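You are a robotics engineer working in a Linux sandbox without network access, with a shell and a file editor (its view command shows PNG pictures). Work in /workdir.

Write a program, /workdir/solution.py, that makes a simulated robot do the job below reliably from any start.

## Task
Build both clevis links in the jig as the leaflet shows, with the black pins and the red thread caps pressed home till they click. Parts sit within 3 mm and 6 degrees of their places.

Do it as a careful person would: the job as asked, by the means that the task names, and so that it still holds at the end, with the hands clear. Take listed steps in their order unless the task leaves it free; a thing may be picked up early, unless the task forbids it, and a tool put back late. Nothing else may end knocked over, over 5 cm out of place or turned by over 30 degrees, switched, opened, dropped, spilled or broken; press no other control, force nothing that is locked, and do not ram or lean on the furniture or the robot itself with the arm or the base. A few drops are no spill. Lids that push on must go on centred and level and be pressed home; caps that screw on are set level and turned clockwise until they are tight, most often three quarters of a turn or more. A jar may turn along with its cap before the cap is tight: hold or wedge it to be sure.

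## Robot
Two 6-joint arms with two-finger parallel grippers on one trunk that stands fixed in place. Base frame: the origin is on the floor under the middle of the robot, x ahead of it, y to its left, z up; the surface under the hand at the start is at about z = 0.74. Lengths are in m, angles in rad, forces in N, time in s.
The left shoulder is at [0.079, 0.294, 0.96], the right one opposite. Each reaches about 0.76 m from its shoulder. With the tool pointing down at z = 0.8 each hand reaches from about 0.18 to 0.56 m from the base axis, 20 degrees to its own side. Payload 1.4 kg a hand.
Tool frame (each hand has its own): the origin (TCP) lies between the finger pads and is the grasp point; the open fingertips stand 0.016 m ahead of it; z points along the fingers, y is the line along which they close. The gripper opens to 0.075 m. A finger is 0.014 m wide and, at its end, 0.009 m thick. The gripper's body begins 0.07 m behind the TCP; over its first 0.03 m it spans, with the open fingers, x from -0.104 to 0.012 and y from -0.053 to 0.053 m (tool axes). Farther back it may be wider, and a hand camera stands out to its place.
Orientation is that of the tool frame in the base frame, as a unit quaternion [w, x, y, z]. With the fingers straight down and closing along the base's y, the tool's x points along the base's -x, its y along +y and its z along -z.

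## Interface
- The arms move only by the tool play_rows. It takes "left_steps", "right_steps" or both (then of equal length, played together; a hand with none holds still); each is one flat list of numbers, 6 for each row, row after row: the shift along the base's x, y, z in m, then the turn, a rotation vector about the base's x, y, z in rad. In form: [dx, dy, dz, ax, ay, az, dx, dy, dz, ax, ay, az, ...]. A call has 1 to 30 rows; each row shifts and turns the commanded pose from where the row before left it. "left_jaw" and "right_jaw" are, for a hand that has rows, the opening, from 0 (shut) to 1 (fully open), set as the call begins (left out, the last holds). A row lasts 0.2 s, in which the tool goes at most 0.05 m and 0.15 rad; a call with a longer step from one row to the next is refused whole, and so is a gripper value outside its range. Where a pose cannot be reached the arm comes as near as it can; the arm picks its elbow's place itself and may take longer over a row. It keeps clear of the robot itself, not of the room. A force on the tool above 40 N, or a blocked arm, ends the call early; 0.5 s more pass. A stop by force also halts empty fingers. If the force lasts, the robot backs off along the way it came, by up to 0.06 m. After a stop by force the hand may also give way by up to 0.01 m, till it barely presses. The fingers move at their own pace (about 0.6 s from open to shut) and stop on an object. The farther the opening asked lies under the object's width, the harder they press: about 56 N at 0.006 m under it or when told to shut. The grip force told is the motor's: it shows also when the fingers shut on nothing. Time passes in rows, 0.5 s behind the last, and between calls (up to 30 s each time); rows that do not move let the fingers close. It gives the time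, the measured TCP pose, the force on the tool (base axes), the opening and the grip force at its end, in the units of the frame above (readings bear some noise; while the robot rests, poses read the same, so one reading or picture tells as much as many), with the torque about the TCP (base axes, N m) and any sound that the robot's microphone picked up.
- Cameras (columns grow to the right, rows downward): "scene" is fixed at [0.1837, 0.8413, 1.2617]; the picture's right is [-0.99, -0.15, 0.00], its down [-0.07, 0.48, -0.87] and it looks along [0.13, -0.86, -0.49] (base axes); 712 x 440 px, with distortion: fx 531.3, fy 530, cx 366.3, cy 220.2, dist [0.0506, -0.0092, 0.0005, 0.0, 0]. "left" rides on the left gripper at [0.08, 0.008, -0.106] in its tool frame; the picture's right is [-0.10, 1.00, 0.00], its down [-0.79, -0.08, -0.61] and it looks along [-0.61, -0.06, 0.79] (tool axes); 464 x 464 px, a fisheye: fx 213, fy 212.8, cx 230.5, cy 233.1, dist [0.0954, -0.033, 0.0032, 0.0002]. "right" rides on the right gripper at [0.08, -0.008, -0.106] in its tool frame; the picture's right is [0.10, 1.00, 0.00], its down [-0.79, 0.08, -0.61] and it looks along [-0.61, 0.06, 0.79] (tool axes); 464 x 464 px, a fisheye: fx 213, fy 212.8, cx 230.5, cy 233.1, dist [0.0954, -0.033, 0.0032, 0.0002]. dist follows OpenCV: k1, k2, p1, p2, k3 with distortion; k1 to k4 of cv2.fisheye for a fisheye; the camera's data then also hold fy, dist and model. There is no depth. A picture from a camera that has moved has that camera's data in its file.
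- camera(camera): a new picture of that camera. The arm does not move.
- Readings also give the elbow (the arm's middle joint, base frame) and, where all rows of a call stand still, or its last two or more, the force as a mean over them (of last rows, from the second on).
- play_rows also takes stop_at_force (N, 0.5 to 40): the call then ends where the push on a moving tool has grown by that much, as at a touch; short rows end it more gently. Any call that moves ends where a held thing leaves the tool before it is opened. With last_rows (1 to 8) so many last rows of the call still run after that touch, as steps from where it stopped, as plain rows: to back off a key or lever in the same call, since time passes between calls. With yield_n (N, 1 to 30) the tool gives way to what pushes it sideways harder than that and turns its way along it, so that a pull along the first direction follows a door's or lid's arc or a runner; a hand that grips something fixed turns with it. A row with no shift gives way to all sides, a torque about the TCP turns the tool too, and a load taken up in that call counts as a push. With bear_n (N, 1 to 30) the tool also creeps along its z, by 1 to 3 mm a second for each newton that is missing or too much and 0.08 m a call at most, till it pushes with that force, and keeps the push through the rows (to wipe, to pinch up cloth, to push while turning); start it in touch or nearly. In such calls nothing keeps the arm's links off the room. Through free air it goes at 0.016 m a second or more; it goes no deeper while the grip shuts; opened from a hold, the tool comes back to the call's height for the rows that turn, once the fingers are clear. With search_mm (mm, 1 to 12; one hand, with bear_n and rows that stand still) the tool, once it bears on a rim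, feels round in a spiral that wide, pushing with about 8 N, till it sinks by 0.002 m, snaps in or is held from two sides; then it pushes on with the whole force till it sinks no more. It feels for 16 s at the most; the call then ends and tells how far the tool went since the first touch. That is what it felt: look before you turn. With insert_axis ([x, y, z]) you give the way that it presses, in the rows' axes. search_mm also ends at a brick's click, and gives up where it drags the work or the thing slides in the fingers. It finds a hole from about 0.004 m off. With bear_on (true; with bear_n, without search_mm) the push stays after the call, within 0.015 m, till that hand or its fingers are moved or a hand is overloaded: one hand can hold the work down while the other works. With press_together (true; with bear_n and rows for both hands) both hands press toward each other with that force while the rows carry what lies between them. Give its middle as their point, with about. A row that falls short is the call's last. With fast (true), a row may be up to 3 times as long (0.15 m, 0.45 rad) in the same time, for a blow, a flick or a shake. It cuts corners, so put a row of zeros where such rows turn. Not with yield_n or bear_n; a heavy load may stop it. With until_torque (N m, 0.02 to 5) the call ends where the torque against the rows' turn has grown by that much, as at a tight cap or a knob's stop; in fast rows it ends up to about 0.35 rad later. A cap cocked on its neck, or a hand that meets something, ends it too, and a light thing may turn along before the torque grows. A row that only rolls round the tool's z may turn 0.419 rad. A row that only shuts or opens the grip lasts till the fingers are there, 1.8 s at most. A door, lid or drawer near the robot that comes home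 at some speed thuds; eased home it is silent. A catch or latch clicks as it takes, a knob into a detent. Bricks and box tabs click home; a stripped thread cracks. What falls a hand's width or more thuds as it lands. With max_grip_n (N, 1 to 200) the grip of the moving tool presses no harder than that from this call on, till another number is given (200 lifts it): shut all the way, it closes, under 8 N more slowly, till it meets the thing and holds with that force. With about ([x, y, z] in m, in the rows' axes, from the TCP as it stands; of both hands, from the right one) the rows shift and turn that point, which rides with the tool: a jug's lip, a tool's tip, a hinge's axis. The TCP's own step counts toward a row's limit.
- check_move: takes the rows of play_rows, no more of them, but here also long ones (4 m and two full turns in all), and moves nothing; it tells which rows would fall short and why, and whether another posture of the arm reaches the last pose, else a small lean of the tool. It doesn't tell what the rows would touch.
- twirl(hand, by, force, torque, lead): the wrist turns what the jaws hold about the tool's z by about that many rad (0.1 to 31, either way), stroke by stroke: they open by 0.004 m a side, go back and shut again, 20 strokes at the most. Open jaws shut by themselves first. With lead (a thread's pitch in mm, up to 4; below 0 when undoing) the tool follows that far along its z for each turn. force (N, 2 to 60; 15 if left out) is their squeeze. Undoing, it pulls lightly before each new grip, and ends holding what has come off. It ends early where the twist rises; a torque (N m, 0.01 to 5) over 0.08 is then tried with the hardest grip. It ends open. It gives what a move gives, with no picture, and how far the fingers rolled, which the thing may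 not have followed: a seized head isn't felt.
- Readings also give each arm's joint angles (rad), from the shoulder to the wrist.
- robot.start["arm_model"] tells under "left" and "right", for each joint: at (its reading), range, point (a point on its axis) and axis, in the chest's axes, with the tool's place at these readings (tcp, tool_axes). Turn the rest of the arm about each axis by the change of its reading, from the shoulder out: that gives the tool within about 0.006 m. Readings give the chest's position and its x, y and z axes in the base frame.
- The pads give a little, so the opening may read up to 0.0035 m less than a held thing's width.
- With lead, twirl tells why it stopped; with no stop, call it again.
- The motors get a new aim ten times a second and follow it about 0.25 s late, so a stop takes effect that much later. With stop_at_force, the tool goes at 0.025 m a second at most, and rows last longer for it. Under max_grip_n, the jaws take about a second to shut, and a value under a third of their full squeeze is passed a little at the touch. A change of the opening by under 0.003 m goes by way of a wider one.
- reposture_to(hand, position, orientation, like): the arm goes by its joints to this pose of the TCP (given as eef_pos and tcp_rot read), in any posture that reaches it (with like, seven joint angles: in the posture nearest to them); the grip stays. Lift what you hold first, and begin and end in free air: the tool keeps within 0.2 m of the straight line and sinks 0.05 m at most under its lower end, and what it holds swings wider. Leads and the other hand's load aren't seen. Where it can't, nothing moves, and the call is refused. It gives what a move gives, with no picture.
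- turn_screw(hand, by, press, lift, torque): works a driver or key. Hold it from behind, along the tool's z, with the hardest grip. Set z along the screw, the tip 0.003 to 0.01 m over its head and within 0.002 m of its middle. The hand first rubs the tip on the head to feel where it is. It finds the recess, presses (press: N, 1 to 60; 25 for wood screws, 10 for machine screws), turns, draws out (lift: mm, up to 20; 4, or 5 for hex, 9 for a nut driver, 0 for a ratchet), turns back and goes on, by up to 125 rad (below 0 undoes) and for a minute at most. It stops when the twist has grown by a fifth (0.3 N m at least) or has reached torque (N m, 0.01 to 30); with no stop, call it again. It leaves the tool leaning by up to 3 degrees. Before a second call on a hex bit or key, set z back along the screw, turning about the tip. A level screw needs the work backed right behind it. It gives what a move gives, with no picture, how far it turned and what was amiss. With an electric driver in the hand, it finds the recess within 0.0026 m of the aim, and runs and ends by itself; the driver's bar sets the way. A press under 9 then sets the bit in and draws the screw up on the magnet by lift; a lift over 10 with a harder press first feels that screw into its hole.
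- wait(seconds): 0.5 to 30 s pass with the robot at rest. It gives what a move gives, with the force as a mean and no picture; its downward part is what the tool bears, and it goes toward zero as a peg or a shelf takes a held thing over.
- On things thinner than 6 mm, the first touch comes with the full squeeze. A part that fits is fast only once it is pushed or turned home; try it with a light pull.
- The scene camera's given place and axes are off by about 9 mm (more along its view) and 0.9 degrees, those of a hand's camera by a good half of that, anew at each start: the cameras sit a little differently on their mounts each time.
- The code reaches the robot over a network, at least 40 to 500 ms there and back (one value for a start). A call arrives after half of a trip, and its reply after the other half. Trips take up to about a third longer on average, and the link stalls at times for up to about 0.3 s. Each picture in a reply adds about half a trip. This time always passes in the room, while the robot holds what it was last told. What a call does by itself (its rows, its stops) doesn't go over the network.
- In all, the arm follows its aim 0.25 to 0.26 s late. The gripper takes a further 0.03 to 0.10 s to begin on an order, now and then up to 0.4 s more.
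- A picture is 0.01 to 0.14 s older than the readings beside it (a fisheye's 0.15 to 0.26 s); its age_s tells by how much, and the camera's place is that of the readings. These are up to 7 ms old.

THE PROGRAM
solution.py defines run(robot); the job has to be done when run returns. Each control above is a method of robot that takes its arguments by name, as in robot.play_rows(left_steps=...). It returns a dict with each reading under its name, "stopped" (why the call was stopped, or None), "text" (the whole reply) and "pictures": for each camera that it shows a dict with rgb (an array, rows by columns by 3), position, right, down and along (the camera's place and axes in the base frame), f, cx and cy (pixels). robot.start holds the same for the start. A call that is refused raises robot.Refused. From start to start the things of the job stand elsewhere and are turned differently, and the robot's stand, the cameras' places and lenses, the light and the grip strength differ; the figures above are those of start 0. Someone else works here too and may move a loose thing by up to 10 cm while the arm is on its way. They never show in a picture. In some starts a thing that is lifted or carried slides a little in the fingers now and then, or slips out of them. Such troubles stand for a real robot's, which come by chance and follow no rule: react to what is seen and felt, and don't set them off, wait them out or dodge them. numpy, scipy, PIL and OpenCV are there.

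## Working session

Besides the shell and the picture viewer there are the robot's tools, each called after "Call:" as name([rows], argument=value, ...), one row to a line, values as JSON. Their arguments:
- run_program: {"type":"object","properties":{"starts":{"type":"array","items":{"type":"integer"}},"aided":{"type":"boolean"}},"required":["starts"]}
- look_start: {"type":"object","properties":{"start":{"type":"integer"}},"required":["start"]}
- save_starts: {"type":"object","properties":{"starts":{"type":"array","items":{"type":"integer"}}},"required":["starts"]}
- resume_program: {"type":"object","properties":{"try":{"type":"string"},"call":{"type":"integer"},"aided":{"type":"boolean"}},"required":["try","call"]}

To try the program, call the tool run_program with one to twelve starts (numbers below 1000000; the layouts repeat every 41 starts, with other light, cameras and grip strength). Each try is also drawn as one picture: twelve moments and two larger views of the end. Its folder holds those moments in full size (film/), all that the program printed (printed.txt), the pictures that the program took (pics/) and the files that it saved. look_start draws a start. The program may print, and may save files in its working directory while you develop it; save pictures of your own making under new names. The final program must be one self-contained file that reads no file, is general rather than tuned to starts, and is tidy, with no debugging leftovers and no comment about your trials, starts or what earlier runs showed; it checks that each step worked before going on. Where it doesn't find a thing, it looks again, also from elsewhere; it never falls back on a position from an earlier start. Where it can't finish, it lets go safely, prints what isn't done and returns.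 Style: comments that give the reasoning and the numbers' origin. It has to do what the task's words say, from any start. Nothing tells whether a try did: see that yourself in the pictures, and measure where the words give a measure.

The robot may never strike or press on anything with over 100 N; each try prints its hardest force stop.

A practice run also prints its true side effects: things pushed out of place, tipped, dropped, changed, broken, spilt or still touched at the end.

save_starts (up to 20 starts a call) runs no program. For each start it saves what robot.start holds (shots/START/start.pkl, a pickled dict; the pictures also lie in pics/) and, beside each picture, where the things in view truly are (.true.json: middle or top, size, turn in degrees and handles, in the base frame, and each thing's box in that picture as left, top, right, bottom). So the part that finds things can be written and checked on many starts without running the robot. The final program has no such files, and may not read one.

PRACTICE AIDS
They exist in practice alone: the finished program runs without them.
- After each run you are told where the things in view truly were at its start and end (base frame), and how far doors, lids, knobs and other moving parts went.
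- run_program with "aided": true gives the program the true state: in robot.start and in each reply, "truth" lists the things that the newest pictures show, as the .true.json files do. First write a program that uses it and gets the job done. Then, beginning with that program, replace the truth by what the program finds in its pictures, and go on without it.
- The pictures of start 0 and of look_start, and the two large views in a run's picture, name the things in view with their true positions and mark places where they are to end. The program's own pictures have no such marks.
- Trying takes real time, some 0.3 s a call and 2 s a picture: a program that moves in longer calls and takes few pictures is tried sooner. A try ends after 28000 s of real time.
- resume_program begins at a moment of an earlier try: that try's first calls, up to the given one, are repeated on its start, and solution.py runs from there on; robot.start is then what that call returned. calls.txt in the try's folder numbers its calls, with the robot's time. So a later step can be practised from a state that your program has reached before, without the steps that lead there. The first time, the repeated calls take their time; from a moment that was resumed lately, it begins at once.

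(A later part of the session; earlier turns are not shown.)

Call:
run_program(starts=[2,8], aided=true)

```text
start 2: the program ran to its end; ended at 223 s after 119 calls; force stops 0; side effects: none; picture: runs/024_start2/film.png
truly, at the start (base frame, m): blue link bar middle [0.528, 0.045, 0.745], turned -174.0 degrees; bronze bush middle [0.292, -0.278, 0.745], turned -74.0 degrees; steel clevis fork middle [0.283, 0.37, 0.752], turned 127.0 degrees; bronze bush middle [0.379, -0.148, 0.745], turned -114.0 degrees; steel clevis fork middle [0.364, 0.351, 0.752], turned 110.0 degrees; green link bar middle [0.515, 0.199, 0.745], turned 14.0 degrees; bronze bush middle [0.548, -0.296, 0.745], turned -159.0 degrees; steel clevis fork middle [0.462, 0.282, 0.752], turned 106.0 degrees; bronze bush middle [0.408, -0.238, 0.745], turned -17.0 degrees; steel clevis fork middle [0.57, 0.33, 0.752], turned 69.0 degrees; black lock pin middle [0.421, -0.012, 0.761], turned -46.0 degrees; red thread cap middle [0.487, -0.08, 0.754], turned -90.0 degrees; black lock pin middle [0.346, -0.276, 0.761], turned -128.0 degrees; red thread cap middle [0.487, -0.12, 0.754], turned -90.0 degrees; black lock pin middle [0.386, 0.039, 0.761], turned -38.0 degrees; red thread cap middle [0.487, -0.16, 0.754], turned -90.0 degrees
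truly, at the end (base frame, m): blue link bar middle [0.528, 0.045, 0.745], turned -174.0 degrees; bronze bush middle [0.292, -0.278, 0.745], turned -74.0 degrees; steel clevis fork middle [0.283, 0.37, 0.752], turned 127.0 degrees; bronze bush middle [0.384, -0.149, 0.745], turned -114.0 degrees; steel clevis fork middle [0.364, 0.351, 0.752], turned 110.0 degrees; green link bar middle [0.515, 0.199, 0.745], turned 14.0 degrees; bronze bush middle [0.548, -0.296, 0.745], turned -159.0 degrees; steel clevis fork middle [0.462, 0.282, 0.752], turned 106.0 degrees; bronze bush middle [0.408, -0.238, 0.745], turned -17.0 degrees; steel clevis fork middle [0.57, 0.33, 0.752], turned 69.0 degrees; black lock pin middle [0.421, -0.012, 0.761], turned -46.0 degrees; red thread cap middle [0.487, -0.08, 0.754], turned -90.0 degrees; black lock pin middle [0.346, -0.276, 0.761], turned -128.0 degrees; red thread cap middle [0.487, -0.12, 0.754], turned -90.0 degrees; black lock pin middle [0.386, 0.039, 0.761], turned -38.0 degrees; red thread cap middle [0.487, -0.16, 0.754], turned -90.0 degrees
fork [365.23 346.77 763.89] [1.71 0.14 2.07] [33.81 -0.06 -6.2 ]
bush [ 379.04 -146.34  750.99] [1.3  0.82 1.73] [34.21  0.18 -6.61]
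17

start 8: the program ran to its end; ended at 243 s after 118 calls; force stops 0; side effects: none; picture: runs/024_start8/film.png
truly, at the start (base frame, m): blue link bar middle [0.252, -0.092, 0.745], turned -43.0 degrees; bronze bush middle [0.484, -0.011, 0.745], turned -100.0 degrees; steel clevis fork middle [0.265, 0.357, 0.752], turned 101.0 degrees; bronze bush middle [0.379, -0.13, 0.745], turned -15.0 degrees; steel clevis fork middle [0.442, 0.225, 0.752], turned 62.0 degrees; green link bar middle [0.475, 0.36, 0.745], turned -84.0 degrees; bronze bush middle [0.563, 0.072, 0.745], turned 45.0 degrees; steel clevis fork middle [0.363, 0.317, 0.752], turned 102.0 degrees; bronze bush middle [0.463, -0.306, 0.745], turned -145.0 degrees; steel clevis fork middle [0.365, 0.41, 0.752], turned 94.0 degrees; black lock pin middle [0.544, -0.252, 0.761], turned 46.0 degrees; red thread cap middle [0.457, -0.068, 0.754], turned -92.0 degrees; black lock pin middle [0.498, 0.051, 0.761], turned 49.0 degrees; red thread cap middle [0.455, -0.108, 0.754], turned -92.0 degrees; black lock pin middle [0.37, -0.31, 0.761], turned 141.0 degrees; red thread cap middle [0.453, -0.148, 0.754], turned -92.0 degrees
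truly, at the end (base frame, m): blue link bar middle [0.252, -0.092, 0.745], turned -43.0 degrees; bronze bush middle [0.484, -0.011, 0.745], turned -100.0 degrees; steel clevis fork middle [0.265, 0.357, 0.752], turned 101.0 degrees; bronze bush middle [0.382, -0.13, 0.745], turned -14.0 degrees; steel clevis fork middle [0.442, 0.225, 0.752], turned 62.0 degrees; green link bar middle [0.475, 0.36, 0.745], turned -84.0 degrees; bronze bush middle [0.563, 0.072, 0.745], turned 45.0 degrees; steel clevis fork middle [0.366, 0.317, 0.752], turned 101.0 degrees; bronze bush middle [0.463, -0.306, 0.745], turned -145.0 degrees; steel clevis fork middle [0.365, 0.41, 0.752], turned 94.0 degrees; black lock pin middle [0.544, -0.252, 0.761], turned 46.0 degrees; red thread cap middle [0.457, -0.068, 0.754], turned -92.0 degrees; black lock pin middle [0.498, 0.051, 0.761], turned 49.0 degrees; red thread cap middle [0.455, -0.108, 0.754], turned -92.0 degrees; black lock pin middle [0.37, -0.31, 0.761], turned 141.0 degrees; red thread cap middle [0.454, -0.148, 0.754], turned -92.0 degrees
fork [364.67 311.58 763.9 ] [ 1.02 -0.47  2.58] [34.84  0.15 -6.1 ]
bush [ 378.06 -129.93  751.  ] [1.18 0.8  1.17] [32.42  0.56 -1.49]
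17
```

```bash
cd /workdir && wc -l src/*.py && cat build.sh final.sh
```

```text
   155 src/10_geometry.py
   278 src/20_vision.py
   116 src/30_models.py
   110 src/35_calibration.py
    72 src/40_room.py
   197 src/45_arm.py
   136 src/50_scene.py
   333 src/55_find.py
   291 src/60_plan.py
   139 src/65_look.py
   176 src/70_skills.py
   312 src/75_fit.py
   138 src/80_job.py
    11 src/90_run.py
  2464 total
#!/bin/bash
# build.sh exp/eN.py : src + recorder + experiment
cd /workdir; cat src/[1-8]*.py exp/rec.py "$@" > solution.py; python3 -m py_compile solution.py
#!/bin/bash
# the program as handed in: src without the #dbg lines
cd /workdir; cat src/[1-9]*.py | grep -v '#dbg$' > solution.py; python3 -m py_compile solution.py; python3 -m pyflakes solution.py 2>/dev/null; wc -l solution.py
```

```bash
cd /workdir && cat src/10_geometry.py src/30_models.py src/40_room.py
```

```text
import re
from contextlib import suppress
from itertools import product

import cv2
import numpy as np
from scipy.optimize import linear_sum_assignment
from scipy.spatial import ConvexHull
from scipy.spatial.transform import Rotation

MM = 0.001
DEG = np.pi / 180
TABLE = 0.74
UP = np.array([0.0, 0.0, 1.0])
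HANDS = ("left", "right")


# ---------------------------------------------------------------- geometry

def unit(v):
    v = np.asarray(v, float)
    return v / (np.linalg.norm(v, axis=-1, keepdims=True) + 1e-12)


def rot(axis, angle):
    """Turn about x, y or z (0, 1, 2); angle may be an array."""
    angle = np.asarray(angle, float)
    R = np.zeros(angle.shape + (3, 3))
    i, j = (axis + 1) % 3, (axis + 2) % 3
    R[..., axis, axis] = 1
    R[..., i, i] = R[..., j, j] = np.cos(angle)
    R[..., j, i] = np.sin(angle)
    R[..., i, j] = -np.sin(angle)
    return R


def pose(p=(0, 0, 0), R=np.eye(3)):
    p, R = np.asarray(p, float), np.asarray(R, float)
    T = np.zeros(np.broadcast_shapes(p.shape[:-1], R.shape[:-2]) + (4, 4))
    T[..., :3, :3], T[..., :3, 3], T[..., 3, 3] = R, p, 1
    return T


def inv(T):
    R = np.swapaxes(T[..., :3, :3], -1, -2)
    return pose(-(R @ T[..., :3, 3:])[..., 0], R)


def act(T, P):
    """The points P carried by the pose T, or by each pose of a stack."""
    moved = np.asarray(P, float) @ np.swapaxes(T[..., :3, :3], -1, -2)
    return moved + (T[:3, 3] if T.ndim == 2 else T[..., None, :3, 3])


def twist(x):
    return pose(x[:3], Rotation.from_rotvec(x[3:6]).as_matrix())


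def untwist(T):
    return np.r_[T[:3, 3], Rotation.from_matrix(T[:3, :3]).as_rotvec()]


def step_between(A, B):
    """Shift and turn from pose A to pose B, in the base's axes."""
    return np.r_[B[:3, 3] - A[:3, 3], Rotation.from_matrix(B[:3, :3] @ A[:3, :3].T).as_rotvec()]


def stepped(T, step):
    return pose(T[:3, 3] + step[:3], Rotation.from_rotvec(step[3:]).as_matrix() @ T[:3, :3])


def raised(T, height):
    return pose((0, 0, height)) @ T


def heading(v):
    return np.arctan2(v[..., 1], v[..., 0])


def wrap(angle):
    return (angle + np.pi) % (2 * np.pi) - np.pi


def spread(shift, turn, axes=np.eye(3), about=(0, 0, 0)):
    """Covariance of a pose in its own frame, from deviations in mm and degrees
    along the given axes (columns), the turns being about the given point."""
    B = np.zeros((6, 6))
    B[:3, :3] = axes * np.multiply(shift, MM)
    B[3:, 3:] = axes * np.multiply(turn, DEG)
    B[:3, 3:] = np.cross(about, B[3:, 3:].T).T
    return B @ B.T


def grid(xs, ys, z):
    X, Y = np.meshgrid(xs, ys, indexing="ij")
    return np.dstack([X, Y, np.full_like(X, z)])


# ---------------------------------------------------------------- the arms' joints
# Lengths, offsets and ranges are those of robot.start["arm_model"]. The two
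# arms are mirror images. The model's third joint is fixed and is left out.

MIRROR = {"left": -1.0, "right": 1.0}
LINKS = np.array([0.264, 0.2522, 0.074])
ELBOW_ZERO = 0.2402
LEAST_BEND = 0.2        # a nearly straight elbow cannot steer outward, so that counts as a limit too
WRIST_TO_TCP = np.array([0.044, 0.0, 0.1663])
JOINT_LOW = np.array([-2.583, -1.536, 0.035, -1.536, 0.035, -2.059])
JOINT_HIGH = np.array([3.019, 2.059, 3.054, 1.536, 3.107, 2.059])
DOWN = np.diag([-1.0, 1.0, -1.0])


def shoulder(hand):
    return np.array([0.06, -0.3 * MIRROR[hand], 0.96])


def tool_axes(yaw, tilt=0.0):
    """Fingers down, the camera looking along yaw; tilt swings the tips that way."""
    return rot(2, yaw) @ rot(1, -np.asarray(tilt)) @ DOWN


def link_angles(q):
    return np.stack([q[..., 1], q[..., 1] + q[..., 2] - ELBOW_ZERO, q[..., 1:4].sum(-1)], -1)


def forward(hand, q):
    m, a = MIRROR[hand], link_angles(q)
    out, turn = 0.02 + np.sin(a) @ LINKS, m * q[..., 0]
    R = (rot(2, turn) @ rot(1, a[..., 2] - np.pi) @ rot(0, m * (np.pi / 2 - q[..., 4]))
         @ DOWN @ rot(2, m * q[..., 5]))
    wrist = np.stack([out * np.cos(turn), out * np.sin(turn), np.cos(a) @ LINKS], -1)
    return pose(shoulder(hand) + wrist + R @ WRIST_TO_TCP, R)


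def inverse(hand, T):
    """Joint angles (elbow up) for tool poses, and the least room (rad) that a joint has left."""
    m, R = MIRROR[hand], T[..., :3, :3]
    wrist = T[..., :3, 3] - R @ WRIST_TO_TCP - shoulder(hand)
    turn = heading(wrist)
    M = rot(2, -turn) @ R
    pitch = np.arctan2(M[..., 0, 2], M[..., 2, 2]) % (2 * np.pi)
    roll = np.arcsin(np.clip(M[..., 1, 2], -1, 1))
    spin = np.swapaxes(rot(1, pitch - np.pi) @ rot(0, roll) @ DOWN, -1, -2) @ M
    upper, fore, short = LINKS
    out = np.hypot(wrist[..., 0], wrist[..., 1]) - 0.02 - short * np.sin(pitch)
    up = wrist[..., 2] - short * np.cos(pitch)
    cosine = (out ** 2 + up ** 2 - upper ** 2 - fore ** 2) / (2 * upper * fore)
    bend = np.arccos(np.clip(cosine, -1, 1))
    lift = np.arctan2(out, up) - np.arctan2(fore * np.sin(bend), upper + fore * np.cos(bend))
    q = np.stack([m * turn, lift, bend + ELBOW_ZERO, pitch - lift - bend - ELBOW_ZERO,
                  np.pi / 2 - m * roll, m * heading(spin[..., 0])], -1)
    room = np.minimum(q - JOINT_LOW, JOINT_HIGH - q).min(-1)
    return q, np.minimum(room, np.where(cosine > 1, 1 - cosine, bend) - LEAST_BEND)




# ---------------------------------------------------------------- the gripper, the jig and the parts
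# All sizes are in mm and were measured from hand camera pictures.

def camera_mount(hand):
    """The camera's place in the tool frame, as the robot's data give it."""
    m = MIRROR[hand]
    axes = np.array([[0, 1, 0], [-0.7918, 0, -0.6108], [-0.6108, 0, 0.7918]]).T
    return pose((0.08, -0.008 * m, -0.106), rot(2, -5.7 * DEG * m) @ axes)


def finger_outlines(opening):
    """The edges of both fingers that the hand's own camera sees against the table."""
    rim = np.array([(5.7, 21.3, -44), (5.5, 15.7, -30), (6.8, 8.2, -15), (5.4, 6.0, -2), (6, 2.7, 15.5),
                    (6, 0.6, 16), (5.5, 0, 16), (-4, 0, 16), (-5.4, 0, 15), (-16.5, 0.2, 5),
                    (-29.4, 0.9, -10), (-42.7, 1.9, -25)]) + (0, opening / MM / 2, 0)
    shape = Shape()
    for side in (1, -1):
        shape.wire((rim * (1, side, 1))[::side], (0.6, 0, -0.8), -1)
    return shape


def gripper(opening):
    """The fingers and the body as solids, for what they hide from the camera."""
    tip = np.vstack([box((-5, 6), (0, 2.7), (16,)), box((-33, 6.5), (0, 8.4), (-15,))])
    base = np.vstack([box((-33, 6.5), (0, 8.4), (-15,)), box((-60, 6), (0,), (-40,)), box((-60, 6), (24,), (-48,)),
                      box((-70, 12), (-20, 24), (-62,))])
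    shape = Shape().piece(box((-104, 12), (-55, 55), (-100, -58)))
    for side in (1, -1):
        for piece in (tip, base):
            shape.piece((piece + (0, opening / MM / 2, 0)) * (1, side, 1))
    return shape


# The slab that carries the arms; from behind its front edge a camera cannot see the table's near end.
SLAB = Shape().piece(box((-200, 162), (-420, 420), (800, 867)))
SLAB_FOOT = np.array([163.7, 0, 859.8])         # on the lower edge of its front
SLAB_RIM = Shape().wire([SLAB_FOOT + (0, 400, 0), SLAB_FOOT - (0, 400, 0)], UP, -1, gap=3)

# The jig's frame lies in the middle of the plate's top, x toward the long nest.
PLATE = np.array([70.2, 138.2, 12.0])
NESTS = {"blue": (40, 60, 16), "green": (-40, 48, 9)}       # x of the nest, y of its holes and of its pegs
SADDLE = 6.5


def jig_shape():
    shape = Shape().piece(box((-PLATE[0], PLATE[0]), (-PLATE[1], PLATE[1]), (-11.1, 0)), outline=-1, gap=5)
    for x, hole, peg in NESTS.values():
        shape.piece(box((x - 8.9, x + 8.9), (13.5 - hole, hole - 13.5), (0, SADDLE)), top=1, gap=3)
        for end in (1, -1):
            shape.piece(lathe([(3.7, SADDLE), (3.7, 12.7), (1.6, 15.8)], at=(x, end * peg, 0), n=8))
            shape.ring((x, end * hole, 0), 6.1, 0, n=10)
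            for side in (1, -1):
                shape.piece(box((x + side * 12.9, x + side * 16.3), (end * (hole - 7.7), end * (hole + 33.7)),
                                (0, 3.9)), top=1, gap=3)
    return shape


JIG = jig_shape()
# All that is not the plate's plain top: the saddles, pegs and rails, and the holes.
FITTINGS = Shape()
FITTINGS.corners = JIG.corners[1:] + [lathe([(7, 0)], at=(x, end * hole, 0), n=10) * MM
                                      for x, hole, _ in NESTS.values() for end in (1, -1)]

# The rack's frame lies on the table under the middle of its row of caps, x toward its tall block.
CRADLES = [pose((0, y * MM, 14 * MM), rot(1, -np.pi / 2)) for y in (-60, -20, 20, 60)]
WARM = (1, 0, -1)


def rack_shape():
    shape = Shape(WARM).piece(box((-22.4, 74), (-85, 85), (0, 6)), outline=1, gap=5)
    shape.piece(box((38, 74), (-85, 85), (6, 29)), outline=1, gap=5).joined()
    # Each cap lies between two ribs, 3 mm high. Fingers that catch them lift the whole rack, so 1.5 mm are added.
    for cradle, side in product(CRADLES, (1, -1)):
        shape.piece(box((-11, 11), cradle[1, 3] / MM + side * np.array([8.3, 9.5]), (6, 10.5)))
    return shape


RACK = rack_shape()


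def bar_shape(nest, channel):
    """x runs along the bar."""
    _, hole, peg = NESTS[nest]
    shape = Shape(channel).piece(box((-hole, hole), (-8.75, 8.75), (-4.3, 4.3)), outline=1, top=0, gap=2.5)
    for end in (1, -1):
        shape.piece(lathe([(12.6, -4.3), (12.6, 4.3)], at=(end * hole, 0, 0)), outline=1, top=0)
        for side in (1, -1):
            shape.ring((end * hole, 0, side * 4.3), 8.3, -1, side=side, n=16)
            shape.ring((end * peg, 0, side * 4.3), 3.9, -1, side=side, n=10)
    return shape.joined()


def fork_shape():
    """The origin lies between the ears' holes, x runs toward the stud and z along the holes."""
    a = np.linspace(90, 270, 11) * DEG
    ear = np.vstack([12.25 * np.c_[np.cos(a), np.sin(a)], [(18.8, -12.25), (18.8, 12.25)]])
    shape = Shape().piece(box((18.8, 28.55), (-12.25, 12.25), (-11.9, 11.9)), outline=0, top=0)
    for side in (1, -1):
        shape.piece([(x, y, side * z) for x, y in ear for z in (6.8, 11.9)], outline=0, top=0)
        shape.ring((0, 0, side * 11.9), 5.05, 0, side=side, n=14)
    shape.piece(lathe([(8.9, 28.55), (8.9, 34.1), (7.9, 35.1)], axis=0, n=16), outline=0)
    return shape.piece(lathe([(5.75, 35.1), (5.75, 56.35), (4.55, 57.55)], axis=0, n=16), outline=0).joined()


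# The round parts have their origin in the middle, and go in along their -z.
BUSH = (Shape(WARM).piece(lathe([(10, 4.1), (10, 5.5)]), outline=1)
        .piece(lathe([(6.4, -4.4), (7.4, -3.4), (7.4, 4.1)]), outline=1)
        .ring((0, 0, 5.5), 5.15, -1, n=16).ring((0, 0, -5.5), 5.15, -1, side=-1, n=16))
PIN = (Shape().piece(lathe([(8.2, 8.2), (8.7, 8.7), (8.7, 19.7), (7.25, 21.15)]), outline=-1)
       .piece(lathe([(3.95, -20.8), (4.9, -18.8), (4.9, 8.2)], n=16), outline=0).ring((0, 0, 21.5), 3.6, 1, n=12))
CAP = Shape((1, -1, 0)).piece(lathe([(8.23, -10.85), (8.23, 9.45), (6.85, 10.85)]), outline=1).ring((0, 0, -10.85), 5.9, -1, side=-1, n=14)
FORK = fork_shape()
SHAPES = {"blue": bar_shape("blue", (-1, 0, 1)), "green": bar_shape("green", (-0.7, 1, -0.3)),
          "bush": BUSH, "fork": FORK, "pin": PIN, "cap": CAP}


# ---------------------------------------------------------------- room for the hand

def finger_points():
    """Points on one finger, from its pad (y = 0) outward; rows: z, back edge, thickness.
    Higher up, the back touches things sooner than its outline suggests."""
    cuts = [(16, -5, 4), (13, -8, 9), (10, -11.5, 9), (6, -16, 9), (1, -23, 9), (-5, -32, 9), (-12, -42, 11),
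            (-21, -57, 17), (-30, -66, 21), (-42, -80, 22), (-56, -95, 22)]
    return np.array([(x, y, z) for z, back, thick in cuts for y in (0, thick)
                     for x in ((6, 2, -1.5, back) if z > 14 else (6, back))]) * MM


FINGER = finger_points()
OUTSIDES = np.tile((FINGER[:, 1] > 0) & ((FINGER[:, 2] < 0) | (FINGER[:, 2] > 0.015)), 2)
# The body as the robot's data bound it, the wrist behind it, and the camera on its bracket.
BODY = np.vstack([box(np.linspace(-104, 12, 7), np.linspace(-53, 53, 7), (-68,)),
                  box((-104, -46, 12), (-53, 0, 53), (-100,)), lathe([(48, -150), (48, -220)], at=(-44, 0, 0), n=10),
                  box((30, 50), (-10, 10), (-112,)), box((74, 102), (-22, 0, 22), (-102, -130))]) * MM
# The corners that the robot's own check for meeting itself goes by.
CORNERS = np.vstack([box((-20, -68), (-52, 52), (-68,)), box((-104, 12), (-25, 25), (-70,)),
                     box((-104,), (-48, 48), (-100,)), box((-94,), (-16, 16), (-150,)),
                     box((74, 88, 102), (-18, 18), (-116,)), box((88,), (-18, 18), (-102, -130))]) * MM
EYE, PAD = np.array([0.08, 0, -0.106]), np.array([0, 0, 0.011])      # the camera, and where the pads hold
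SLAB_EDGE = np.array([0.165, 0.868])        # its front and its top, as that check has them
SLAB_UNDERSIDE = 0.788      # that check has 0.795, but goes by the command, which lies somewhat over the tool
MAP_CORNER, MAP_SIZE = np.array([0.1, -0.64]), (760, 1280)      # the map of heights has cells of 1 mm


def fingers(T, opening):
    own = FINGER + np.multiply.outer(np.asarray(opening) / 2, (0, 1, 0))[..., None, :]
    own = np.concatenate([own, own * (1, -1, 1)], -2)
    return own @ np.swapaxes(T[..., :3, :3], -1, -2) + T[..., None, :3, 3]


def gap_to_robot(hand, T, q, opening):
    """The least distance of the hand from the slab and from its own arm's foot: both where it truly
    is (T), and where the robot's own check takes it to be by the joint readings q."""
    P = np.concatenate([points for at in (T, forward(hand, q))
                        for points in (act(at, CORNERS), fingers(at, opening)[..., OUTSIDES, :])], -2)
    foot = np.maximum(np.linalg.norm(P[..., :2] - shoulder(hand)[:2], axis=-1) - 0.06, P[..., 2] - 1.03)
    return np.maximum(np.minimum((P[..., ::2] - SLAB_EDGE).max(-1), foot), SLAB_UNDERSIDE - P[..., 2]).min(-1)


def cells(P):
    return np.clip(np.rint((P[..., :2] - MAP_CORNER) / MM).astype(np.int32), 0, np.subtract(MAP_SIZE, 1))


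class Room:
    """How high things stand over each spot of the table, with 1, 4 and 10 mm to spare round them."""

    def __init__(self, things, walls):
        top = np.full(MAP_SIZE, TABLE, np.float32)
        pieces = [act(T, corners) for shape, T in things for corners in shape.corners]
        for P in sorted(pieces, key=lambda P: P[:, 2].max()):
            cv2.fillConvexPoly(top, cv2.convexHull(cells(P)[:, ::-1].copy()), float(P[:, 2].max()))
        self.tight, self.near, self.wide = (cv2.dilate(top, np.ones((n, n), np.uint8)) for n in (3, 9, 21))
        # A pin that stands on its tip falls at the least touch, so it is given a wide berth if that can be had.
        self.walls, self.by_pins = walls, np.zeros_like(top)
        for shape, T in things:
            if shape is PIN and T[2, 2] > 0.9 and T[2, 3] < TABLE + 24 * MM:
                cv2.circle(self.by_pins, cells(T[:3, 3])[::-1].tolist(), 26, TABLE + 50 * MM, -1)

    @staticmethod
    def gap(heights, P):
        return (P[..., 2] - heights[tuple(np.moveaxis(cells(P), -1, 0))]).min(-1)

    def travel_gap(self, hand, T, q, opening, load):
        P = np.concatenate([act(T, np.vstack([BODY, load])), fingers(T, opening)], -2)
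        # A standing pin, the tallest part, may have been put anywhere meanwhile.
        return np.min([self.gap(self.wide, P), self.gap(self.walls, P), P[..., 2].min(-1) - TABLE - 40 * MM,
                       gap_to_robot(hand, T, q, opening)], 0)
```

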